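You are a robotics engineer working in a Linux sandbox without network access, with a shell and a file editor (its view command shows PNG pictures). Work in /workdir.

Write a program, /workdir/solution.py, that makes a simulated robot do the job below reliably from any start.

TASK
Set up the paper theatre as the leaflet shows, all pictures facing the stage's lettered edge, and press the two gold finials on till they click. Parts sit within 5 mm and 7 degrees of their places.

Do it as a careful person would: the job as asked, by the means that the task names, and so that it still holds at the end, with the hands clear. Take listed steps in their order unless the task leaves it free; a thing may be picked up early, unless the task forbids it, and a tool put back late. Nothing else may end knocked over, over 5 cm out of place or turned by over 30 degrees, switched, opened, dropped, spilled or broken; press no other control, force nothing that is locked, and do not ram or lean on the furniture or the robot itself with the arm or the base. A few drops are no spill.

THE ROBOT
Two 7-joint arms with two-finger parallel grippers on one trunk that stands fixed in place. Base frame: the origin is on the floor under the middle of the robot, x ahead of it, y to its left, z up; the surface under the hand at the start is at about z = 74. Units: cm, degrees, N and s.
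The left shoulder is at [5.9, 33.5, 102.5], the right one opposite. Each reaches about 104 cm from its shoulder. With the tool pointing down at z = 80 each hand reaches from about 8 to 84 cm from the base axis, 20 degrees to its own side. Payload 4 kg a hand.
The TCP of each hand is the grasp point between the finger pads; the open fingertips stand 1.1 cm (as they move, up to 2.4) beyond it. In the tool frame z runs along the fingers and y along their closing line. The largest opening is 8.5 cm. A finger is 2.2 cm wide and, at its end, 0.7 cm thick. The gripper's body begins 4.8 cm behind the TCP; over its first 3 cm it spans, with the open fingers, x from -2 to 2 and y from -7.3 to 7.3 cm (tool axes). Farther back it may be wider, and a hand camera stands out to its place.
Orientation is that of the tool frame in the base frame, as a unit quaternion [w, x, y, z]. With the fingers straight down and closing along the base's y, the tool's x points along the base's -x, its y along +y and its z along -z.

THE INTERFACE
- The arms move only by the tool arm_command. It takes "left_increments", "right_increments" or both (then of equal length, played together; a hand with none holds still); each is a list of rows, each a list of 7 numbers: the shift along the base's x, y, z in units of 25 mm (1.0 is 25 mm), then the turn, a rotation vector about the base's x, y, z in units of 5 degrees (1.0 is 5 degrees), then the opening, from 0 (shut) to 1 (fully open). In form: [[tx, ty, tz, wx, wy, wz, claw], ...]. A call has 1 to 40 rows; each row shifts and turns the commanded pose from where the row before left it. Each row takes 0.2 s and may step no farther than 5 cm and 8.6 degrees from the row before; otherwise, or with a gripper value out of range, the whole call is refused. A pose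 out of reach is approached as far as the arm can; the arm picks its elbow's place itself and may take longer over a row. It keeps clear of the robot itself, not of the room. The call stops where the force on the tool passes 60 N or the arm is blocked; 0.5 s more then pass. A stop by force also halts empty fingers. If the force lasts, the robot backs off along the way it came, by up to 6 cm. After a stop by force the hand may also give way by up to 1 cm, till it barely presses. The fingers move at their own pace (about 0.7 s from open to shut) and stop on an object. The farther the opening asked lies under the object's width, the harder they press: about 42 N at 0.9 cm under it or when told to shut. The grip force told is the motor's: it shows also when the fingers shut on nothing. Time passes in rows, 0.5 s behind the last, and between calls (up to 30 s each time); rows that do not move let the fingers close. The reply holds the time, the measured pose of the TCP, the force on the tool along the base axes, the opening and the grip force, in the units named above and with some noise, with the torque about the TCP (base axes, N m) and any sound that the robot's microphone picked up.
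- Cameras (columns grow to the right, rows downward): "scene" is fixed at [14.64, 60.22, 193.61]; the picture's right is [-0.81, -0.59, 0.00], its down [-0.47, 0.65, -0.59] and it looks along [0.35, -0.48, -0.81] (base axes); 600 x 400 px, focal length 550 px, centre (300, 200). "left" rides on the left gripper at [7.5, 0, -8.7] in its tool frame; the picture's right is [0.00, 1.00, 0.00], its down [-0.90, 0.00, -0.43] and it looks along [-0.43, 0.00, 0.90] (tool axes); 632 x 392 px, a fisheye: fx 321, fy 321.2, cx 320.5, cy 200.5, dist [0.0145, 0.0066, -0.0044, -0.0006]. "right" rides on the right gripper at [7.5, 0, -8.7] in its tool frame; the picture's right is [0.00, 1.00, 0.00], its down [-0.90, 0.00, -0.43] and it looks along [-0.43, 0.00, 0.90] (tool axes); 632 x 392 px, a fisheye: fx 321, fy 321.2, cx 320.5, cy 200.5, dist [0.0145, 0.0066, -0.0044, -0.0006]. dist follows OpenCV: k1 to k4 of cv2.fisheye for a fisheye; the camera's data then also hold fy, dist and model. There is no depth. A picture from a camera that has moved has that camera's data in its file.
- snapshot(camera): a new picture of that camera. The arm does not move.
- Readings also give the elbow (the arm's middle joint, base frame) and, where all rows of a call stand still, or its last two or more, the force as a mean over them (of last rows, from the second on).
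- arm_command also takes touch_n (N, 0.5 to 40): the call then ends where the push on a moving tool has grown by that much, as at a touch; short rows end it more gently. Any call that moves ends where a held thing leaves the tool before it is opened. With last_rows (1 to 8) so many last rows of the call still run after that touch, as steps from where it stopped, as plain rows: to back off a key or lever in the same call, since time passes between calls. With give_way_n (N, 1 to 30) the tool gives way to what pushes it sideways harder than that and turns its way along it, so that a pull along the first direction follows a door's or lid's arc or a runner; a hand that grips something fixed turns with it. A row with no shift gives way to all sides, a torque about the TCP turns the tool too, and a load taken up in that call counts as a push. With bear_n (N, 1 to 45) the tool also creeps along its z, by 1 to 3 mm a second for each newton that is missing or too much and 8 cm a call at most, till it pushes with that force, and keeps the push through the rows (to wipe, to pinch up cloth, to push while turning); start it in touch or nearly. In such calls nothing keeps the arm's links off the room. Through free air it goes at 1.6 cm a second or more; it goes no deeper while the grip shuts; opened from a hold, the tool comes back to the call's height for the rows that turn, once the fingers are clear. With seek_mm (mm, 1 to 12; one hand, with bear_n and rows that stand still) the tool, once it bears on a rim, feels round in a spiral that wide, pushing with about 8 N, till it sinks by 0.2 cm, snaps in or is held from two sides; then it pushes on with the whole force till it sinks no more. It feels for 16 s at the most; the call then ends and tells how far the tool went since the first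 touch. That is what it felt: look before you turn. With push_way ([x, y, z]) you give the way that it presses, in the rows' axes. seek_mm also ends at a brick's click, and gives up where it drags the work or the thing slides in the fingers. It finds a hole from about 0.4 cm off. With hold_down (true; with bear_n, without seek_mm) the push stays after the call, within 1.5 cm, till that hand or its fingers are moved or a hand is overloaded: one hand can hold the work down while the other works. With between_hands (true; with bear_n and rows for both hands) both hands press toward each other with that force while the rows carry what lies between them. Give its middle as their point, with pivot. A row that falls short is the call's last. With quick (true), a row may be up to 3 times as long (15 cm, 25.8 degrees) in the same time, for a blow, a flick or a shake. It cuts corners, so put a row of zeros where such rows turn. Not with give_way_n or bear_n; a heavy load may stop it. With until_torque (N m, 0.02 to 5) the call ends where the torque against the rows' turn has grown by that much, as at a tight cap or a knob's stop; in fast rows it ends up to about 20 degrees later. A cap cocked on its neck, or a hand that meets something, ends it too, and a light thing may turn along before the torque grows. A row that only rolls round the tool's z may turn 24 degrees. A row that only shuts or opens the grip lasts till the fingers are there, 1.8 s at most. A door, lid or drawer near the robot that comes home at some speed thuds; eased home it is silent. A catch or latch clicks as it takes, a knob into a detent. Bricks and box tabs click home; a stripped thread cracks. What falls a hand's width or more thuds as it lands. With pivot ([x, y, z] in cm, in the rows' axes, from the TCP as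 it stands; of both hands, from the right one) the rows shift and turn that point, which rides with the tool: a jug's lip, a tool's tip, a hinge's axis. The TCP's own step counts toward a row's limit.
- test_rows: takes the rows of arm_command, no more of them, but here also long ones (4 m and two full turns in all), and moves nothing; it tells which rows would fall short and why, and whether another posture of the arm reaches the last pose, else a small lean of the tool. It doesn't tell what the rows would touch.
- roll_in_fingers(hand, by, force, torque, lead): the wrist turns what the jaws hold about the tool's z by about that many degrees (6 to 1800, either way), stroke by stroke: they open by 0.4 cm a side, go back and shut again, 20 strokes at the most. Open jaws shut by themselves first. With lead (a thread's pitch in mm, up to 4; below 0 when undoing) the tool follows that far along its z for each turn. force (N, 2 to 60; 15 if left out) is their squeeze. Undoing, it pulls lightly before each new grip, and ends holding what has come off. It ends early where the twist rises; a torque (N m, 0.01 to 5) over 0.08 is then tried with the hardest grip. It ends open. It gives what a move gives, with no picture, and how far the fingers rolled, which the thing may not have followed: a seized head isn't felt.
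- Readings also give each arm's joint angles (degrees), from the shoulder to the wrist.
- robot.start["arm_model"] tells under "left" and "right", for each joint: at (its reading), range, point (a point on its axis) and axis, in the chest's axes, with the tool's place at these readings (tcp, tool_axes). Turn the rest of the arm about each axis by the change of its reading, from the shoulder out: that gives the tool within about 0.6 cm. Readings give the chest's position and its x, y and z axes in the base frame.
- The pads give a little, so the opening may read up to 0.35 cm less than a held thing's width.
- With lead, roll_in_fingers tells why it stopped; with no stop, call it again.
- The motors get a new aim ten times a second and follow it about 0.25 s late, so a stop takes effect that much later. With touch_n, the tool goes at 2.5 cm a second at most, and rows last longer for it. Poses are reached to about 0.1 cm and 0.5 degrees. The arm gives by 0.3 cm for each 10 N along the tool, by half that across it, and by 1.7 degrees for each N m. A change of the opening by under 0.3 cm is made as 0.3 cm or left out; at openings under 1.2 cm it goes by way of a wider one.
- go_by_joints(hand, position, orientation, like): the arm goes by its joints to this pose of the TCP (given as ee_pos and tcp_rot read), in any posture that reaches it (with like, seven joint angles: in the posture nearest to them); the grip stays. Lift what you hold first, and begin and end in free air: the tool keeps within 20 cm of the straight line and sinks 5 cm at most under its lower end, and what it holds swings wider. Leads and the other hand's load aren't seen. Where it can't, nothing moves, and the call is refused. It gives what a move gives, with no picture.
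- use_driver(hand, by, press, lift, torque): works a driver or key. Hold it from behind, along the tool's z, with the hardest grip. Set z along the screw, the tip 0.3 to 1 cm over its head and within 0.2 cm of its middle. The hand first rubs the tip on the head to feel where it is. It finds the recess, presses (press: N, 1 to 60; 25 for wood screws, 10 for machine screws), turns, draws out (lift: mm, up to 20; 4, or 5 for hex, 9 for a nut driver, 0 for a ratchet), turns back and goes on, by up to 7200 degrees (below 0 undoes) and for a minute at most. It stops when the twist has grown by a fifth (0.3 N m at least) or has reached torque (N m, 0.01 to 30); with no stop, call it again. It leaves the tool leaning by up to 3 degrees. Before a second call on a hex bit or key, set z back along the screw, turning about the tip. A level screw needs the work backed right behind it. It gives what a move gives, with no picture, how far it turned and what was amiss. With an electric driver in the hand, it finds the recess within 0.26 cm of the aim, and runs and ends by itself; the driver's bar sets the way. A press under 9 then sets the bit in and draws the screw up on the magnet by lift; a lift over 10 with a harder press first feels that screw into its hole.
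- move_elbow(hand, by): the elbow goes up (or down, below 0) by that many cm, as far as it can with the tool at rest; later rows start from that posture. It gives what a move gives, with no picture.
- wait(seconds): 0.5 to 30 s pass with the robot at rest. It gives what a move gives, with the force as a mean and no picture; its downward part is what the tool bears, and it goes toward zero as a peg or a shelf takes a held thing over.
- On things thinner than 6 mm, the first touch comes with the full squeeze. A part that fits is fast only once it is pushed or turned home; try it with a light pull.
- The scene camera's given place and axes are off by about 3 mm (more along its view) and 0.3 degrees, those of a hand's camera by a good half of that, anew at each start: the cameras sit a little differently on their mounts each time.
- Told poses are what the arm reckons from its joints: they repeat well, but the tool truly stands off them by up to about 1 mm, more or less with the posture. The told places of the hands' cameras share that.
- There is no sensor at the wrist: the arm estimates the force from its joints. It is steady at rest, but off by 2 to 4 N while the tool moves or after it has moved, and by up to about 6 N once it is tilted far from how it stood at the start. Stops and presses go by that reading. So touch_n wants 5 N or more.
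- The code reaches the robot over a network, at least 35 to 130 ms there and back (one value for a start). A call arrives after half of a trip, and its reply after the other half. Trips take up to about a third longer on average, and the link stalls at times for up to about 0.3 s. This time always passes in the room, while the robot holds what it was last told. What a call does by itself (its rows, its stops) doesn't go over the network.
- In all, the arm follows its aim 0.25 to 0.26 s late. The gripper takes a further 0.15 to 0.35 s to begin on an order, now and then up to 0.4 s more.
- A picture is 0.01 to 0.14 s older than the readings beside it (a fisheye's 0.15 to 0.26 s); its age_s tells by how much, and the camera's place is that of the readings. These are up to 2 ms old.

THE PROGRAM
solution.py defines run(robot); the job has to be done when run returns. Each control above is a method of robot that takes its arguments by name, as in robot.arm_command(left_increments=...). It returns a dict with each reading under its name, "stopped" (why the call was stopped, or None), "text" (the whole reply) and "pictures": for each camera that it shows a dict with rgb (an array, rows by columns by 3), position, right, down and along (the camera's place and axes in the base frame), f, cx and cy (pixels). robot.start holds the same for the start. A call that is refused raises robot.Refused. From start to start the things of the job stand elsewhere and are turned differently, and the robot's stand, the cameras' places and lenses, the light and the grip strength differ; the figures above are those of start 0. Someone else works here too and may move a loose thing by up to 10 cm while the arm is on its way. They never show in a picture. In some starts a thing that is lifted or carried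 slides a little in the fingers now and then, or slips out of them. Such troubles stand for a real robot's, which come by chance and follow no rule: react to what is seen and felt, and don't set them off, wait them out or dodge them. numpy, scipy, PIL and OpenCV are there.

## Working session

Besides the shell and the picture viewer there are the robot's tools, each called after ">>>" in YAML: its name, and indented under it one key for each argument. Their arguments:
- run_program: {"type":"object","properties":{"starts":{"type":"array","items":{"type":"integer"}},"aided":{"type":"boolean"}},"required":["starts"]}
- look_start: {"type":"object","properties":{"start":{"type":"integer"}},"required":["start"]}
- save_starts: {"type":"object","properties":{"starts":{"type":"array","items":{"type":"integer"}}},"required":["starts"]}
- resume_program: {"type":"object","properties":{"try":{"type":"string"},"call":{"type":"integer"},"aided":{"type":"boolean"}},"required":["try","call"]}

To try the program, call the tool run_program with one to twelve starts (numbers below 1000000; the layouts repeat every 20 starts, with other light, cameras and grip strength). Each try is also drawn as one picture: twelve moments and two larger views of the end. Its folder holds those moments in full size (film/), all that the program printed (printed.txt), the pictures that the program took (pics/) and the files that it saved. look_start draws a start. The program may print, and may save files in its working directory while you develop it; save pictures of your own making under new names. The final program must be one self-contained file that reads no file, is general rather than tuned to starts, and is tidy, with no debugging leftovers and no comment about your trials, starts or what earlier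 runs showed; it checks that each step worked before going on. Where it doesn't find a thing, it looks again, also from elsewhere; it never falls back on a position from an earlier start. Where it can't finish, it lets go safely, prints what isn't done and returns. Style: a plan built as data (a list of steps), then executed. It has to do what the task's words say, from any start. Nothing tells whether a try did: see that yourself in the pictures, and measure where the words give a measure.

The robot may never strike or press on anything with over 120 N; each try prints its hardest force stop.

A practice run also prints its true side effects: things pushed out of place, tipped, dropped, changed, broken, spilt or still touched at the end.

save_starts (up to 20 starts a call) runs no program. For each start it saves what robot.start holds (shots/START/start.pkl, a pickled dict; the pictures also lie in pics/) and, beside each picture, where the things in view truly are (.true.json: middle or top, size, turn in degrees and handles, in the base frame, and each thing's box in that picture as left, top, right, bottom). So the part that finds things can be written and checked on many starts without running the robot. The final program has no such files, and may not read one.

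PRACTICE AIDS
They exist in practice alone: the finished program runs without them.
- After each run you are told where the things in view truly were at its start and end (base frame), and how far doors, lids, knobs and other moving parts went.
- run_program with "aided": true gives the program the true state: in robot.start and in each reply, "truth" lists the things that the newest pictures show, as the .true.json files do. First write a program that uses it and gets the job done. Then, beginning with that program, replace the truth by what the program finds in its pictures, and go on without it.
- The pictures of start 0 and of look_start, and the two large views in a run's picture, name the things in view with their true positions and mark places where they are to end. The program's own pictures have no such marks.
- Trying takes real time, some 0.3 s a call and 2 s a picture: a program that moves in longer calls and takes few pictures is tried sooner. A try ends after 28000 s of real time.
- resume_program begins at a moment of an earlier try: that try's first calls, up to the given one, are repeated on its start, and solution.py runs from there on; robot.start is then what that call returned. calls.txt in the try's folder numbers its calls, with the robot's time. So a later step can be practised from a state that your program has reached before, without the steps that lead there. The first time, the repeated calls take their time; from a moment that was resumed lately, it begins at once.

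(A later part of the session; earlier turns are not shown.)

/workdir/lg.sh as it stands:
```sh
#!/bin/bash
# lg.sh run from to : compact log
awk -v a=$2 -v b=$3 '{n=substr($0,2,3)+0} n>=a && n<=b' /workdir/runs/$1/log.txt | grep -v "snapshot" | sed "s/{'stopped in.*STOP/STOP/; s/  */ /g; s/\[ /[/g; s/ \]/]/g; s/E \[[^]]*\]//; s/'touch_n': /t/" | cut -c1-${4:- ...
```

```bash
cd /workdir && ./lg.sh 031_start149 155 170 220 | grep -v "measure_fallen\|gold_balls\|measure_finial" | head -30; cat src/e_motion.py
```

```text
[156 344] fit check_unmoved slab share 1.00 n 94 moved [-0.14 -0.04 0.] [0. 0. 0.] at [61.4 32.43 75.6] -83.8 
[157 346] arm_ l 4 {t12} [57.16 35.82 82.38 -83.6 30.17 -0.89] F [-0.1 2.5 1.5] op 1.48 0.0  
[158 347] arm_ l 1 [57.16 35.83 82.39 -83.6 30.17 -0.89] F [-0.2 2.4 1.7] op 0.28 22.3  
[159 349] arm_ l 3 [57.14 35.82 84.48 -83.58 30.09 -0.8] F [0.2 1.6 0.6] op 0.28 21.6  
[160 352] arm_ l 6 [57.09 35.85 100.5 -83.58 30.25 -0.81] F [-1.3 3.5 2.8] op 0.28 21.8  
[161 354] go_b l 0 J [-10. 30. -11. 74. 6. 76. -98.] [57.19 35.83 100.52 -83.68 -0.08 0.09] F [1.6 1. 0.1] op 0.28 22.1  
[161 354] REFUSED go_by_joints {'hand': 'left', 'position': [64.69210293096342, 0.6048371238180874, 100.48], 'orientation': [0.25222624601735016, -0.2347780840302417, 0.9366236620716681, 0.06322410716286463], 'like': [40
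[161 354] TROUBLE a move was refused: it found no way there; nothing moved
[162 360] go_b l 0 J [15. 37. -7. 66. 19. 73. 2.] [63.89 21.07 99.66 153.39 -3.6 -14.32] F [1.3 1.2 -0.9] op 0.28 22.2  
[163 365] go_b l 0 J [40. 44. -2. 56. 31. 71. 102.] [64.69 0.61 100.48 28.24 29.96 -0.13] F [2. 0.7 -1.] op 0.28 21.0  
[164 367] arm_ l 6 [64.72 0.62 86. 27.96 30.25 0.12] F [3.1 1.5 -0.6] op 0.28 21.9  
[166 368] fit track slab share 0.74 n 305 moved [0.08 0.06 0.] [0. 0. -0.54] at [59.56 -2.02 77.] 27.6 
[167 370] arm_ l 4 [64.68 0.65 85.36 27.82 30.34 0.01] F [4. 2.3 -0.7] op 0.28 22.2  
[168 372] arm_ l 7 {t8} [64.74 0.62 83.83 27.91 30.09 -0.07] F [-0.3 1.2 3.2] op 0.28 21.9  
[169 373] arm_ l 1 [64.73 0.64 83.67 27.86 29.93 -0.14] F [1.4 2.3 0.8] op 1.48 0.0  
[170 378] arm_ l 25 [66.19 -0.01 90.43 117.99 0.14 0.22] F [1. 2.9 0.5] op 1.48 0.0  


# ---------------------------------------------------------------- the scene

TABLE_AND_MAST = Boxes.spanning((-20, 130, -100, 150, TABLE_Z - 10, TABLE_Z), (-15, 6, -5, 5, 0, 250))
SHOULDERS = Boxes.spanning((-5, 17, -50, 50, TABLE_Z, 115))

# The room that the hands leave to the right wall, the leaflet and the kit till they have been seen.
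UNSEEN_WALL = -56.0
UNSEEN_LEAFLET = Boxes.spanning((-34, 34, 0, 20, 0, 31)).moved(placed(80, 0, TABLE_Z, -90) @ turn(0, -32))
UNSEEN_KIT = Boxes.spanning((38, 110, -60, 60, TABLE_Z, TABLE_Z + 21))


def bulk_of(things):
    return sum((thing.boxes.moved(thing.pose) for thing in things), Boxes())


class Scene:
    """The room and the kit, as last seen."""

    def __init__(self):
        self.wall, self.leaflet = UNSEEN_WALL, Leaflet()
        self.stage = Slab("stage", STAGE_SIZE, WOOD_TO_TABLE, STAGE_HOLLOWS)
        self.boards = [Slab(name, BOARD_SIZE, GREY_TO_TABLE, extras=RAILS if "arch" in BOARDS[name] else Boxes())
                       for name in BOARDS]
        self.slabs = [self.stage, *self.boards]
        cut_outs = [(Backdrop if name == "backdrop" else CutOut)(name) for name in SLOTS]
        self.parts = {part.name: part for part in [*cut_outs, *map(Post, POSTS), Arch(), *map(Finial, FINIALS)]}
        for part in self.parts.values():
            part.base, part.local = self.home_of(part)

    def home_of(self, part):
        """The board that carries a part as the kit comes, and its pose on that."""
        for board in self.boards:
            if part.name in BOARDS[board.name]:
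                return board, placed(*BOARDS[board.name][part.name])
        return None, None

    def standing(self, *but):
        """The parts whose places are known."""
        return [part for part in self.parts.values() if part.pose is not None and part not in but]

    def riders(self, slab):
        return [part for part in self.parts.values() if part.base is slab]

    def place_of(self, part):
        """Where a part belongs: in the stage, on the pegs as they were seen to lean, or on the arch as it was seen."""
        place, arch, posts = self.stage.pose @ PLACES[part.name], self.parts["arch"], [self.parts[post] for post in POSTS]
        if part.name in FINIALS and arch.base is self.stage:
            place[:2, 3] = (arch.pose @ inverse(PLACES["arch"]) @ PLACES[part.name])[:2, 3]
        if part is arch and all(post.base is self.stage for post in posts):
            pegs = apply(inverse(place), [apply(post.pose, POST_HEIGHT * UP) for post in posts])
            place = place @ placed(*pegs.mean(0)[:2], 0, np.degrees((pegs[0, 1] - pegs[1, 1]) / (2 * POST_X)))
        return place

    def ground(self, spots):
        """The height of the table or slab under each of these points."""
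        heights = np.full(len(spots), TABLE_Z)
        for slab in self.slabs:
            local = apply(inverse(slab.pose), np.insert(spots[:, :2], 2, slab.top, 1))
            heights[(np.abs(local) < slab.size / 2).all(1)] = slab.top
        return heights

    def furniture(self):
        room = TABLE_AND_MAST + Boxes.spanning((-50, 130, self.wall - 30, self.wall, 0, 250))
        room += UNSEEN_LEAFLET if self.leaflet.pose is None else bulk_of([self.leaflet])
        return room + (UNSEEN_KIT if any(slab.pose is None for slab in self.slabs) else bulk_of(self.slabs))

    def screens(self, *but):
        """What may hide a thing from a camera."""
        slabs = [slab for slab in self.slabs if slab.pose is not None and slab not in but]
        return bulk_of(self.standing(*but)) + bulk_of(slabs).moved(shift(z=-0.2))


# ---------------------------------------------------------------- planning moves

STRIDE, SWING = 1.5, 2.7        # spacing of the poses that are checked along a way
TIGHT, ROOMY = 0.2, 1.5         # clearance wanted next to the work and on the way
LEAST_SPARE = 0.5               # how much the arm stays short of its full stretch
WRIST_PACE = 10                 # degrees a row for a wrist joint; beyond that the elbow's way can't be foreseen
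TWISTS = (0, -15, 15, -30, 30, -45, 45)
HALTS = ((8, 0, 92, 0, 80), (2, 0, 80, 0, 98))      # the second to sixth joint with the hand high above the table
SWAY = 25.0                     # how far a load may tip, in a leap, off the straight way between its two attitudes
LINK_RADIUS = 7.5
KIT_TOP = 98.0

# A move by the joints, to a tool pose in a given posture.
Leap = namedtuple("Leap", "pose joints")


class Arm:
    """One arm: its last readings, the pose it was sent to, its camera, and its load (at 'carried' in the tool's frame)."""

    def __init__(self, hand, start):
        self.hand, self.side, self.lens = hand, 1 if hand == "left" else -1, start["pictures"][hand]
        self.chain = Chain(start["arm_model"][hand], pose_from_axes(start["chest position"], start["chest axes"]))
        self.read(start)
        self.camera, self.mount = inverse(self.tool) @ told_pose(self.lens), np.zeros(6)
        self.sent, self.asked, self.load, self.carried = self.tool, min(self.opening, 8.5), None, None

    def read(self, reply):
        self.tool = pose_of(reply[f"{self.hand}_ee_pos"], reply[f"{self.hand}_tcp_rot"])
        self.joints = np.radians(reply[f"{self.hand}_joint angles"])
        self.opening, self.force = reply[f"{self.hand}_opening"], np.array(reply[f"{self.hand}_wrist_force"])

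    def outboard(self):
        """How far the hand is to its own side of the robot's middle."""
        return self.side * self.tool[1, 3]

    def bulk(self, but=None):
        boxes = Gripper.at(self.opening).boxes
        if self.load not in (None, but) and self.load.pose is None:
            boxes += self.load.boxes.moved(self.carried)
        return boxes.moved(self.tool)

    def load_points(self):
        return None if self.load is None else apply(self.carried, self.load.points)


class Obstacles:
    """What one arm, its hand and its load must keep clear of."""

    def __init__(self, scene, other, but=()):
        parts = scene.standing(*but)
        slabs = [slab for slab in scene.slabs if slab.pose is not None]
        self.points = np.concatenate([apply(other.tool, Gripper.at(other.opening).points)]
                                     + [thing.firm_points() for thing in parts + slabs])
        solids = scene.furniture() + other.bulk()
        self.solids, self.all = solids + SHOULDERS, solids + bulk_of(parts)
        self.links = along_links(other.chain.forward(other.joints)[1])

    def clearance(self, tool, opening, load=None):
        gripper = Gripper.at(opening)
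        near = apply(inverse(tool), self.points)
        near = near[(np.abs(near - (3, 0, -15)) < (10.5, 9.5, 21)).all(1)]
        least = min(2.0, gripper.boxes.distance(near), self.solids.distance(apply(tool, gripper.points)))
        return least if load is None else min(least, self.all.distance(apply(tool, load)))

    def link_room(self, places):
        links = along_links(places)
        return min(self.all.distance(links), norm(links[:, None] - self.links).min() - LINK_RADIUS) - LINK_RADIUS


def detours(start, goal):
    """The corners that lead away from two aims: ever higher, nearer to the robot and farther from the wall."""
    low, found = min(start[2], goal[2]), {}
    for rise, back in sorted(product((0, 1.5, 4, 7, 10, 13, 16, 20, 24, 29, 35), (0, 8, 16, 28)),
                             key=lambda detour: 2 * detour[0] + 1.5 * detour[1]):
        legs = []
        for x, y, z, *angles in (start, goal):
            height = max(z, min(low + rise, 118))
            drawn = x - np.clip(x - 38, 0, back), y + np.clip(-42 - y, 0, back)
            legs.append(((x, y, z, *angles), (x, y, height, *angles), (*drawn, height, *angles)))
        found[tuple(legs)] = None
    return list(found)


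def free_legs(pairs, leave, arrive):
    """The glides away from a start and a goal: first as the detours pair them, then the highest of each with each."""
    yield from ((leave(out), arrive(back)) for out, back in pairs if leave(out) and arrive(back))
    yield from product(*(map(glide, sorted(filter(glide, dict.fromkeys(legs)), key=lambda leg: -leg[-1][2])[:5])
                         for glide, legs in zip((leave, arrive), zip(*pairs))))


def spread(count):
    """The numbers from 1 up to count, coarse to fine, so that a fault shows early."""
    return sorted(range(1, count + 1), key=lambda index: -(index & -index))


class Planner:
    """Finds free ways for one arm with a given opening and load.

    A way is a list of tool poses to glide through. A long one leaps instead where it is in free air, which
    leaves the elbow up; if need be it does so several times, with halts between.
    """

    def __init__(self, arm, obstacles, opening, load=None):
        self.chain, self.obstacles, self.sway = arm.chain, obstacles, 180 if load is None else SWAY
        self.clearance = partial(obstacles.clearance, opening=opening, load=load)

    def clear_poses(self, corners, end_rooms):
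        """Poses along these corners, closer together in narrow places; None if something is in the way."""
        aims, ends = [corners[0]], set()
        for start, end in zip(corners, corners[1:]):
            count = int(np.ceil(max(norm((end - start)[:3]) / STRIDE, norm((end - start)[3:]) / SWING) - 1e-6))
            aims += list(np.linspace(start, end, count + 1)[1:])
            ends.add(len(aims) - 1)
        poses, rooms = {}, {}
        for index in spread(len(aims) - 1):
            pose = self.chain.drawn_in(tool_pose(aims[index]), LEAST_SPARE)
            away = min(0.3 * norm(pose[:2, 3] - end[:2]) + 0.04 * norm(aims[index][3:] - end[3:]) + least
                       for end, least in zip(corners[[0, -1]], end_rooms))
            poses[index], rooms[index] = pose, self.clearance(pose)
            if rooms[index] < min(ROOMY, away):
                return None
        chosen, last = [], 0
        for index in range(1, len(aims)):
            if index in ends or rooms[index] < ROOMY or index - last >= 3:
                chosen += [poses[index]] * (2 if index in ends else 1)
                last = index
        return chosen

    def glide(self, joints, corners, *end_rooms):
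        """Straight moves along these corners: (their poses from the first corner on, the joints at the last), or None."""
        poses, way = self.clear_poses(np.array(corners), end_rooms), [tool_pose(corners[0])]
        if poses is None:
            return None
        joint_room = min(5.0, self.chain.room(joints) - 1)
        link_room = min(0.0, self.obstacles.link_room(self.chain.forward(joints)[1]) - 0.5)
        for pose in poses:
            earlier, (joints, places) = joints, self.chain.follow(joints, pose)
            if joints is None or self.chain.room(joints) < joint_room or self.obstacles.link_room(places) < link_room:
                return None
            count = int(np.degrees(np.abs(joints - earlier)[4:].max()) / WRIST_PACE) + 1
            if count > 4:
                return None
            way += [between(way[-1], pose, index / count) for index in range(1, count)] + [pose]
        return way, joints

    def sways(self, one, other):
        """Whether the way by the joints between two postures would tip the load too far."""
        ups = np.array([self.chain.forward(joints)[0][2, :3] for joints in np.linspace(one, other, 9)])
        return (ups * unit(np.linspace(ups[0], ups[-1], 9))).sum(1).min() < np.cos(np.radians(self.sway))

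    def upright(self, joints):
        """The posture near this one with the fingers pointing straight down, or None."""
        aim = aim_of(self.chain.forward(joints)[0])
        joints = self.chain.follow(joints, tool_pose((*aim[:4], 0, 0)), np.arange(7) != 2)[0]
        return joints if joints is not None and self.chain.room(joints) > 3 else None

    def halts(self, one, other, high):
        """The choices of halts between two postures: high above the table, or so that the tool spins upright."""
        if high:
            return [[np.array([(one[0] + other[0]) / 2, *np.radians(high), end[6]]) for end in (one, other)]]
        if not self.sways(one, other):
            return [[]]
        halts = [halt for halt in map(self.upright, (one, other)) if halt is not None]
        return [[halt] for halt in halts] + [halts]

    def can_leap(self, one, other):
        """Whether the way by the joints between two postures is free, and as straight and level as the robot asks."""
        if self.sways(one, other):
            return False
        count = int(np.degrees(np.abs(other - one) / (1.4, 1.4, 2, 2, 3.5, 3.5, 3.5)).max()) + 1
        start, end = (self.chain.forward(joints)[0][:3, 3] for joints in (one, other))
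        link_room = min(0.0, self.obstacles.link_room(self.chain.forward(one)[1]) - 0.5)
        for index in spread(count + 1):
            tool, places, _ = self.chain.forward(one + (other - one) * (index - 1) / count)
            aside = norm(np.linspace(start, end, 20) - tool[:3, 3]).min()
            if (aside > 17 or tool[2, 3] < min(start[2], end[2]) - 3.5
                    or self.clearance(tool) < ROOMY or self.obstacles.link_room(places) < link_room):
                return False
        return True

    def posture(self, pose, room):
        """The plainest posture at a tool pose that leaves the joints so many degrees and the links free, or None."""
        for twist in TWISTS if self.chain.spare(pose) >= LEAST_SPARE and self.chain.ease(pose) > -20 else ():
            joints = self.chain.posture(pose, twist)
            if joints is not None and self.chain.room(joints) >= room and self.obstacles.link_room(self.chain.forward(joints)[1]) > 0:
                return joints
        return None

    def route(self, start, joints, goal, room=8):
        """A free way between two tool poses that leaves the joints so many degrees: (the way, those joints), or None."""
        posture = self.posture(goal, room) if self.clearance(goal) >= TIGHT else None
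        if posture is None:
            return None
        first, last, tight = aim_of(start), aim_of(goal), min(TIGHT, self.clearance(start) - 0.05)
        last[3] = first[3] + wrap(last[3] - first[3])
        for out, back in detours(first, last)[:14] if np.degrees(np.abs(posture - joints)).max() < 60 else ():
            found = self.glide(joints, out + back[::-1], tight, TIGHT)
            if found and self.chain.room(found[1]) >= room and abs(np.degrees(found[1] - posture)[2]) < 25:
                return found[0][1:], found[1]
        leave = cache(lambda corners: self.glide(joints, corners, tight, ROOMY))
        arrive = cache(lambda corners: self.glide(posture, corners, TIGHT, ROOMY))
        can_leap = cache(lambda one, other: self.can_leap(np.array(one), np.array(other)))
        for high in (None, *HALTS):
            for (rising, one), (sinking, other) in free_legs(detours(first, last), leave, arrive):
                for halts in self.halts(one, other, high) if self.chain.spare(sinking[-1]) > 1.5 else ():
                    if all(starmap(can_leap, pairwise(map(tuple, (one, *halts, other))))):
                        leaps = [Leap(self.chain.forward(halt)[0], halt) for halt in halts] + [Leap(sinking[-1], other)]
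                        return [*rising[1:], *leaps, *sinking[-2::-1]], posture
        return None


# ---------------------------------------------------------------- the robot

RESTS = {"left": tool_pose((40, 40, 105, 60, 0, 0)), "right": tool_pose((39, -36, 105, -60, 0, 0))}


class Rig:
    """The robot's arms and cameras, and the scene as they have seen it."""

    def __init__(self, robot):
        self.robot, self.scene, self.clicks = robot, Scene(), 0
        self.arms = {hand: Arm(hand, robot.start) for hand in HANDS}

    def other(self, arm):
        return self.arms[OTHER[arm.hand]]

    def obstacles(self, arm, *but):
        return Obstacles(self.scene, self.other(arm), but)

    def view(self, picture, mount=np.zeros(6)):
        return View(picture, mount, sum((arm.bulk(arm.load) for arm in self.arms.values()), Boxes()))

    def snapshot(self, arm):
        """A picture is older than its readings, so the arm first comes to rest."""
        self.call(arm, arm.sent, self.robot.wait, seconds=0.5)
        return self.view(self.robot.snapshot(camera=arm.hand)["pictures"][arm.hand], arm.mount)

    def call(self, arm, aim, control, **arguments):
        """Sends the arm to an aim by one of the robot's controls, takes the readings in and sees that the load is still held."""
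        try:
            reply = control(**arguments)
        except self.robot.Refused as refusal:
            raise Declined(f"a move was refused: {refusal}")
        for each in self.arms.values():
            each.read(reply)
        feeling, astray = "touch_n" in arguments, (np.array(gap(aim, arm.tool)) > (0.2, 0.6)).any()
        arm.sent = between(aim, arm.tool, 1.0 if reply["stopped"] else 0.0 if feeling else 1.0 if astray else 0.4)
        self.clicks += "snap" in str(reply.get("heard"))
        if arm.load is not None and arm.opening < arm.asked + 0.15:
            lost, arm.load = arm.load, None
            lost.lose(arm.tool @ arm.carried)
            self.set_opening(arm, arm.opening + 1)
            raise Trouble(f"the {lost.name} slipped out of the fingers")
        if not feeling and (reply["stopped"] or gap(aim, arm.tool)[0] > 1.5):
            raise Trouble(reply["stopped"] or f"the {arm.hand} arm fell short")
        return reply

    def command(self, arm, moves, **options):
        """Plays moves (a shift and a rotation vector each). Only a call that feels its way may end early."""
        steps = []
        for move in np.array(moves, float).reshape(-1, 6):
            count = int(np.ceil(max(norm(move[:3]) / 4.9, norm(move[3:]) / 8.5, 1)))
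            steps += [move / count] * count
        for first in range(0, len(steps), 40):
            rows, aim = [], arm.sent
            for step in steps[first:first + 40]:
                rows.append([*(step / (2.5, 2.5, 2.5, 5, 5, 5)).tolist(), float(arm.asked / 8.5)])
                aim = shift(*aim[:3, 3] + step[:3]) @ nudge((0, 0, 0, *step[3:])) @ shift(*-aim[:3, 3]) @ aim
            reply = self.call(arm, aim, self.robot.arm_command, **{f"{arm.hand}_increments": rows}, **options)
            if reply["stopped"]:
                break
        return reply

    def leap(self, arm, pose, joints, halvings=3):
        """Goes by the joints; where the robot finds no way so far, it is given the same way in halves."""
        try:
            self.call(arm, pose, self.robot.go_by_joints, hand=arm.hand, position=pose[:3, 3].tolist(),
                      orientation=np.roll(Rotation.from_matrix(pose[:3, :3]).as_quat(), 1).tolist(),
                      like=np.degrees(joints).tolist())
        except Declined:
            if not halvings:
                raise
            middle = (arm.joints + joints) / 2
            self.leap(arm, arm.chain.forward(middle)[0], middle, halvings - 1)
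            self.leap(arm, pose, joints, halvings - 1)

    def drive(self, arm, poses, still=0, **options):
        """Moves through tool poses."""
        moves = [[*(after[:3, 3] - before[:3, 3]), *rotvec(after @ inverse(before))]
                 for before, after in zip([arm.sent, *poses], poses)]
        return self.command(arm, moves + [np.zeros(6)] * still, **options)

    def slide(self, arm, offset, stride=1.0, **options):
        """Moves straight, by so many cm a row."""
        count = max(1, int(np.ceil(norm(offset) / stride)))
        return self.command(arm, [[*(np.array(offset) / count), 0, 0, 0]] * count, **options)

    def press(self, arm, force):
        """Pushes straight down till the force has grown by so much; the arm is soft, so its aim goes deep."""
        self.slide(arm, -(1.5 + force / 7) * UP, 0.18, touch_n=force)
        arm.sent = arm.tool

    def set_opening(self, arm, opening):
        if abs(opening - arm.asked) > 0.05:
            arm.asked = opening
            self.command(arm, np.zeros(6))

    def route(self, arm, goal):
        return Planner(arm, self.obstacles(arm), arm.opening, arm.load_points()).route(arm.tool, arm.joints, goal)

    def follow(self, arm, way, **options):
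        for leaping, steps in groupby(way, lambda step: isinstance(step, Leap)):
            if leaping:
                for leap in steps:
                    self.leap(arm, *leap)
            elif self.drive(arm, list(steps), still=0 if options else 1, **options)["stopped"]:
                raise Trouble(f"the {arm.hand} hand touched something on its way")

    def go(self, arm, *goals):
        """Goes to the first of these poses to which there is a free way, and tells its index."""
        for index, goal in enumerate(goals):
            route = self.route(arm, goal)
            if route is not None:
                self.follow(arm, route[0])
                return index
        raise Trouble(f"the {arm.hand} hand has no free way")

    def back_off(self, arm):
        """Draws the hand straight up, away from the work and from whatever may stand unseen between its fingers."""
        rise = min(KIT_TOP - arm.bulk().outline()[:, 2].min(), 12)
        room = partial(self.obstacles(arm).clearance, opening=arm.opening, load=arm.load_points())
        poses = [arm.chain.drawn_in(raised(arm.tool, height), LEAST_SPARE) for height in np.linspace(0, rise, 9)[1:]]
        if rise > 1 and (room(arm.tool) < ROOMY or min(map(room, poses)) > TIGHT):
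            self.drive(arm, poses, touch_n=20)

    def rest(self, arm):
        """Takes the hand out of the other's way."""
        if gap(arm.tool, RESTS[arm.hand])[0] > 2:
            self.go(arm, RESTS[arm.hand])
```

```bash
cd /workdir && cat src/a_geometry.py src/b_hand.py src/h_plan.py
```

```text
"""Sets up the paper theatre: cut-outs into their slots, then posts, arch and finials.

Lengths are in cm and angles in degrees, in the robot's base frame unless a name says otherwise.
A pose is a 4 x 4 matrix. Every part has its own frame with z up and its picture facing -y.
"""
from collections import namedtuple
from contextlib import suppress
from functools import cache, partial
from heapq import heappop, heappush
from itertools import cycle, groupby, islice, pairwise, product, starmap

import cv2
import numpy as np
from scipy.optimize import least_squares
from scipy.spatial.transform import Rotation

HANDS = ("left", "right")
OTHER = {"left": "right", "right": "left"}
UP = np.array([0.0, 0.0, 1.0])


class Trouble(Exception):
    """A step can't go on the way it was begun."""


class Unseen(Trouble):
    """A thing can't be seen from the side that was asked for."""


class Declined(Trouble):
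    """The robot has refused a move."""


# ---------------------------------------------------------------- geometry

def turn(axis, degrees):
    """The rotation about the x (0), y (1) or z (2) axis, as a pose."""
    c, s = np.cos(np.radians(degrees)), np.sin(np.radians(degrees))
    i, j = (axis + 1) % 3, (axis + 2) % 3
    pose = np.eye(4)
    pose[i, i], pose[i, j], pose[j, i], pose[j, j] = c, -s, s, c
    return pose


def shift(x=0.0, y=0.0, z=0.0):
    pose = np.eye(4)
    pose[:3, 3] = x, y, z
    return pose


def placed(x, y, z, yaw=0.0):
    return shift(x, y, z) @ turn(2, yaw)


def raised(pose, height):
    return shift(z=height) @ pose


def nudge(six):
    """The pose made of a shift and a rotation vector in degrees."""
    pose = shift(*six[:3])
    pose[:3, :3] = cv2.Rodrigues(np.radians(np.asarray(six[3:], float)))[0]
    return pose


def inverse(pose):
    back = np.eye(4)
    back[:3, :3] = pose[:3, :3].T
    back[:3, 3] = -pose[:3, :3].T @ pose[:3, 3]
    return back


def apply(pose, points):
    return np.asarray(points, float) @ pose[:3, :3].T + pose[:3, 3]


def rotvec(matrix):
    return np.degrees(cv2.Rodrigues(np.ascontiguousarray(matrix[:3, :3]))[0].ravel())


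def yaw_of(pose):
    return np.degrees(np.arctan2(pose[1, 0], pose[0, 0]))


def wrap(degrees):
    return (degrees + 180.0) % 360.0 - 180.0


def norm(vectors):
    return np.linalg.norm(vectors, axis=-1)


def unit(vectors):
    return vectors / (norm(vectors)[..., None] + 1e-12)


def gap(one, other):
    """How far two poses lie apart: (cm, degrees)."""
    return norm(one[:3, 3] - other[:3, 3]), norm(rotvec(inverse(one) @ other))


def between(one, other, share):
    step = inverse(one) @ other
    return one @ nudge(share * np.concatenate([step[:3, 3], rotvec(step)]))


class Boxes:
    """A set of oriented boxes."""

    def __init__(self, poses=(), halves=()):
        self.poses = np.array(poses, float).reshape(-1, 4, 4)
        self.halves = np.array(halves, float).reshape(-1, 3)

    @classmethod
    def spanning(cls, *spans):
        """Upright boxes from (x0, x1, y0, y1, z0, z1)."""
        spans = np.array(spans, float).reshape(-1, 3, 2)
        return cls([shift(*middle) for middle in spans.mean(2)], np.abs(np.diff(spans)) / 2)

    def __add__(self, other):
        return Boxes(np.concatenate([self.poses, other.poses]), np.concatenate([self.halves, other.halves]))

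    def moved(self, pose):
        return Boxes(pose @ self.poses, self.halves)

    def _local(self, points):
        return (points[None] - self.poses[:, None, :3, 3]) @ self.poses[:, :3, :3]

    def distance(self, points):
        """The least distance of any point from any box, below 0 inside."""
        if not len(points) or not len(self.poses):
            return np.inf
        beyond = np.abs(self._local(points)) - self.halves[:, None]
        deepest = beyond.max(2).min()
        return deepest if deepest < 0 else np.sqrt((np.maximum(beyond, 0) ** 2).sum(2).min())

    def hide(self, eye, points, margin=0.15):
        """Which points have a box between them and the eye."""
        if not len(self.poses):
            return np.zeros(len(points), bool)
        origin = self._local(eye[None])
        way = self._local(points) - origin
        way[np.abs(way) < 1e-9] = 1e-9
        half = self.halves[:, None] + margin
        low, high = (-half - origin) / way, (half - origin) / way
        enter, leave = np.minimum(low, high).max(2), np.maximum(low, high).min(2)
        return ((enter < leave) & (enter > 0) & (enter < 1)).any(0)

    def outline(self, spacing=2.0):
        """Points along the boxes' edges."""
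        points = [np.zeros((0, 3))]
        for pose, half in zip(self.poses, self.halves):
            for axis, a, b in product(range(3), (-1, 1), (-1, 1)):
                along = np.linspace(-1, 1, int(2 * half[axis] / spacing) + 2)
                edge = np.roll(np.stack([along, a + 0 * along, b + 0 * along], 1), axis, 1)
                points.append(apply(pose, edge * half))
        return np.concatenate(points)


# ---------------------------------------------------------------- the hand and the arm

def tool_pose(aim):
    """An aim is (x, y, z, yaw, tilt, lean). Tilt swings the tool about its closing line, lean across it."""
    return shift(*aim[:3]) @ turn(2, aim[3]) @ turn(0, aim[5]) @ turn(1, 180 - aim[4])


def aim_of(pose):
    yaw, lean = np.arctan2(-pose[0, 1], pose[1, 1]), np.arcsin(np.clip(pose[2, 1], -1, 1))
    return np.array([*pose[:3, 3], *np.degrees([yaw, np.arctan2(-pose[2, 0], -pose[2, 2]), lean])])


def pose_of(position, quaternion):
    pose = shift(*position)
    pose[:3, :3] = Rotation.from_quat(np.roll(quaternion, -1)).as_matrix()
    return pose


def pose_from_axes(position, axes):
    pose = shift(*position)
    pose[:3, :3] = Rotation.from_matrix(np.transpose(axes)).as_matrix()
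    return pose


def finger_swing(opening):
    return np.arcsin((opening / 2 - 0.55) / 5.75)


def fingertip(opening):
    """How far the fingertips stand beyond the TCP."""
    return 2.42 + 5.75 * (np.cos(finger_swing(opening)) - 1)


def strut(start, end, half_width, half_thickness):
    """A box between two points (y, z) of the tool's closing plane."""
    way = np.subtract(end, start)
    pose = shift(0, *(np.add(start, end) / 2)) @ turn(0, np.degrees(np.arctan2(way[1], way[0])))
    return Boxes([pose], [(half_width, norm(way) / 2 + 0.3, half_thickness)])


class Gripper:
    """The bulk of a hand in its tool frame, at one opening."""

    known = {}

    def __init__(self, opening):
        a, tip = opening / 2, fingertip(opening)
        drive = np.radians(40) - finger_swing(opening)
        knuckle = (3.06 + 3.15 * np.cos(drive) + 0.38 * np.sin(drive), -8.3 + 3.15 * np.sin(drive) - 0.38 * np.cos(drive))
        finger = (Boxes.spanning((-0.85, 0.85, a, a + 0.7, tip - 1, tip), (-1.1, 1.1, a, a + 0.7, tip - 1, tip - 0.25),
                                 (-1.1, 1.1, a, a + 1.35, tip - 3.7, tip - 0.65),
                                 (-1.55, 1.55, a + 0.15, a + 1.7, tip - 5.6, tip - 3.7))
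                  + strut((a + 2.55, tip - 5.05), knuckle, 1.4, 0.6)
                  + strut((a + 0.9, tip - 4.4), (1.32, -7.7), 1.95, 0.6) + strut((3.06, -8.3), knuckle, 1.2, 0.7))
        self.fingers = finger + finger.moved(turn(2, 180))
        self.body = Boxes.spanning((-2, 2, -3.5, 3.5, -8, -4.8), (-3.8, 3.8, -4.4, 4.4, -15, -7.8),
                                   (-4.7, 4.7, -4.7, 4.7, -35, -15), (3, 11, -2.6, 2.6, -14, -7),
                                   (0, 9.5, -5, 5, -21, -14))
        self.boxes = self.fingers + self.body
        self.points = self.boxes.outline(2.5)

    @classmethod
    def at(cls, opening):
        opening = round(float(np.clip(opening, 0, 8.5)), 1)
        if opening not in cls.known:
            cls.known[opening] = cls(opening)
        return cls.known[opening]


class Chain:
    """An arm's joints. It follows a tool pose with the least joint motion, as the robot does."""

    def __init__(self, model, chest):
        self.zero, self.limits = np.radians(model["at"]), np.radians(model["range"])
        self.limits[5, 0] = np.radians(6)       # a straight wrist would swing the elbow out
        self.points, self.axes = apply(chest, model["point"]), unit(np.array(model["axis"]) @ chest[:3, :3].T)
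        self.tool = chest @ pose_from_axes(model["tcp"], model["tool_axes"])
        self.cross = np.array([np.cross(np.eye(3), axis) for axis in self.axes])
        self.shoulder, self.roll_sense = self.points[1], -np.sign(self.axes[6] @ self.tool[:3, 2])
        self.wrist = apply(inverse(self.tool), self.points[5])
        self.upper, self.lower = norm(self.points[3] - self.points[1]), norm(self.points[5] - self.points[3])
        self.length = self.upper + self.lower

    def forward(self, joints):
        """The tool's pose, and each joint's place and axis."""
        angles = (joints - self.zero)[:, None, None]
        moves = np.tile(np.eye(4), (7, 1, 1))
        moves[:, :3, :3] += np.sin(angles) * self.cross + (1 - np.cos(angles)) * self.cross @ self.cross
        moves[:, :3, 3] = self.points - (moves[:, :3, :3] @ self.points[..., None])[..., 0]
        for index in range(1, 7):
            moves[index] = moves[index - 1] @ moves[index]
        places = (moves[:, :3, :3] @ self.points[..., None])[..., 0] + moves[:, :3, 3]
        return moves[6] @ self.tool, places, (moves[:, :3, :3] @ self.axes[..., None])[..., 0]

    def spare(self, pose):
        """How much farther the arm could stretch at this tool pose."""
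        return self.length - norm(apply(pose, self.wrist) - self.shoulder)

    def bends(self, pose):
        """About how the joints but the last would stand at this tool pose, with the elbow up."""
        stretch = apply(pose, self.wrist) - self.shoulder
        span, line = min(norm(stretch), self.length - 1e-3), unit(stretch)
        side = unit(np.cross(UP, line))
        along = (span ** 2 + self.upper ** 2 - self.lower ** 2) / (2 * span)
        elbow = along * line + np.sqrt(max(self.upper ** 2 - along ** 2, 0)) * np.cross(line, side)
        forearm, way, sense = unit(stretch - elbow), pose[:3, 2], self.axes[0, 2]
        return np.array([sense * np.arctan2(line[1], line[0]), np.arctan2(elbow @ np.cross(side, UP), elbow[2]), 0,
                         np.arccos(unit(elbow) @ forearm), -sense * np.arctan2(way @ side, way @ np.cross(side, forearm)),
                         np.arccos(way @ forearm), 0])

    def ease(self, pose):
        """About how many degrees elbow and wrist would have left at this tool pose, with the elbow up."""
        joints = self.bends(pose)[3:6]
        return np.degrees(min((self.limits[3:6, 1] - np.abs(joints)).min(), joints[2] - self.limits[5, 0]))

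    def posture(self, pose, twist):
        """The joints at this tool pose with the elbow up, but for so much twist of the upper arm; or None."""
        joints = self.bends(pose)
        joints[[2, 6]] = np.radians([twist, -self.roll_sense * yaw_of(inverse(self.forward(joints)[0]) @ pose)])
        joints = self.follow(joints, pose, np.arange(7) != 2)[0]
        return None if joints is None else np.radians(wrap(np.degrees(joints)))

    def drawn_in(self, pose, spare):
        """The pose, leant by up to 8 degrees and then moved toward the shoulder till the arm has so much to spare."""
        for _ in range(2):
            excess, stretch = spare - self.spare(pose), apply(inverse(pose), self.shoulder) - self.wrist
            if excess <= 0:
                return pose
            axis = np.cross(self.wrist, unit(stretch))
            pose = pose @ nudge((0, 0, 0, *unit(axis) * min(4, np.degrees(excess / norm(axis)))))
        stretch = apply(pose, self.wrist) - self.shoulder
        excess = norm(stretch[:2]) - np.sqrt(max((self.length - spare) ** 2 - stretch[2] ** 2, 0))
        return shift(*(-max(excess, 0) * unit(stretch[:2]))) @ pose

    def follow(self, joints, pose, free=True):
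        """The joints after a short move of the free ones to this pose (None if it isn't reached) and the joints' places."""
        for _ in range(12):
            tool, places, axes = self.forward(joints)
            error = np.concatenate([(pose[:3, 3] - tool[:3, 3]) / 100, np.radians(rotvec(pose @ inverse(tool)))])
            if np.abs(error).max() < 8e-4:
                return joints, places
            jacobian = free * np.concatenate([np.cross(axes, tool[:3, 3] - places) / 100, axes], 1).T
            change = jacobian.T @ np.linalg.solve(jacobian @ jacobian.T + 2e-5 * np.eye(6), error)
            joints = joints + change * min(1.0, 0.15 / np.abs(change).max())
        return None, places

    def room(self, joints):
        """How many degrees the joints have left, the elbow's stretch apart."""
        left = np.minimum(joints - self.limits[:, 0], self.limits[:, 1] - joints)
        left[3] = self.limits[3, 1] - joints[3] if joints[3] > self.limits[3, 0] else 0.0
        return np.degrees(left.min())


def along_links(places):
    """Points along the upper arm and the forearm."""
    return np.concatenate([np.linspace(places[1], places[3], 7)[2:-1], np.linspace(places[3], places[5], 6)])


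# ---------------------------------------------------------------- the job

def check_theatre(rig):
    """Looks at each part once more; one view shows several. The posts stand if the arch is in its place."""
    unsure = [part for part in rig.scene.parts.values() if part.name not in POSTS]
    while unsure:
        part = unsure[0]
        arm = rig.arms["left" if part.pose[1, 3] > 0 else "right"]
        rig.rest(rig.other(arm))
        for view in views_in_stage(rig, arm, part, 26):
            unsure = [other for other in unsure if not seen_in_place(rig, other, view)]
            if part not in unsure:
                break
        else:
            raise Trouble(f"the {part.name} isn't seen in its place")


def clear_hands(rig):
    """Sets down what a hand may still hold, and draws both hands back."""
    for arm in rig.arms.values():
        if arm.load is not None:
            with suppress(Trouble):
                set_down(rig, arm)
        if arm.load is not None:
            rig.slide(arm, (TABLE_Z - arm.tool[2, 3]) * UP, 0.5, touch_n=6)
            let_go(rig, arm)
        rig.back_off(arm)
    for arm in rig.arms.values():
        rig.rest(arm)


PLAN = [
    ("look the table over", survey),
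    ("calibrate the right camera", calibrate, "right"),
    ("calibrate the left camera", calibrate, "left"),
    ("set the cottage", set_part, "left", "cottage"),
    ("set the fir tree", set_part, "left", "fir tree"),
    ("set the apple tree", set_part, "right", "apple tree"),
    ("set the backdrop", set_part, "left", "backdrop"),
    ("set the tulip", set_part, "left", "tulip"),
    ("set the sunflower", set_part, "left", "sunflower"),
    ("set the pink flower", set_part, "right", "pink flower"),
    ("set the toadstool", set_part, "left", "toadstool"),
    ("set the snail", set_part, "right", "snail"),
    ("set the first post", set_part, "right", "first post"),
    ("set the second post", set_part, "right", "second post"),
    ("see how the posts lean", sight_posts, "right"),
    ("set the arch", set_part, "right", "arch"),
    ("press the first finial on", press_finial, "right", "first finial"),
    ("press the second finial on", press_finial, "right", "second finial"),
    ("check the theatre", check_theatre),
    ("clear the hands", clear_hands),
]
ATTEMPTS = 6


def recover(rig):
    for arm in rig.arms.values():
        rig.back_off(arm)
    survey(rig)


def succeeds(rig, action, *arguments):
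    try:
        action(rig, *arguments)
    except Trouble as trouble:
        print(f"Trouble: {trouble}.")
        return False
    return True


def carry_out(rig, step):
    """Does one step; after trouble it backs off, looks the table over and takes the step up again."""
    for _ in range(ATTEMPTS):
        if succeeds(rig, *step):
            return True
        succeeds(rig, recover)
    return False


def run(robot):
    rig = Rig(robot)
    for index, (_, *step) in enumerate(PLAN):
        if not carry_out(rig, step):
            succeeds(rig, clear_hands)
            print(f"Not done: {'; '.join(words for words, *_ in PLAN[index:-1])}.")
            return
    print("The theatre is set up.")
```

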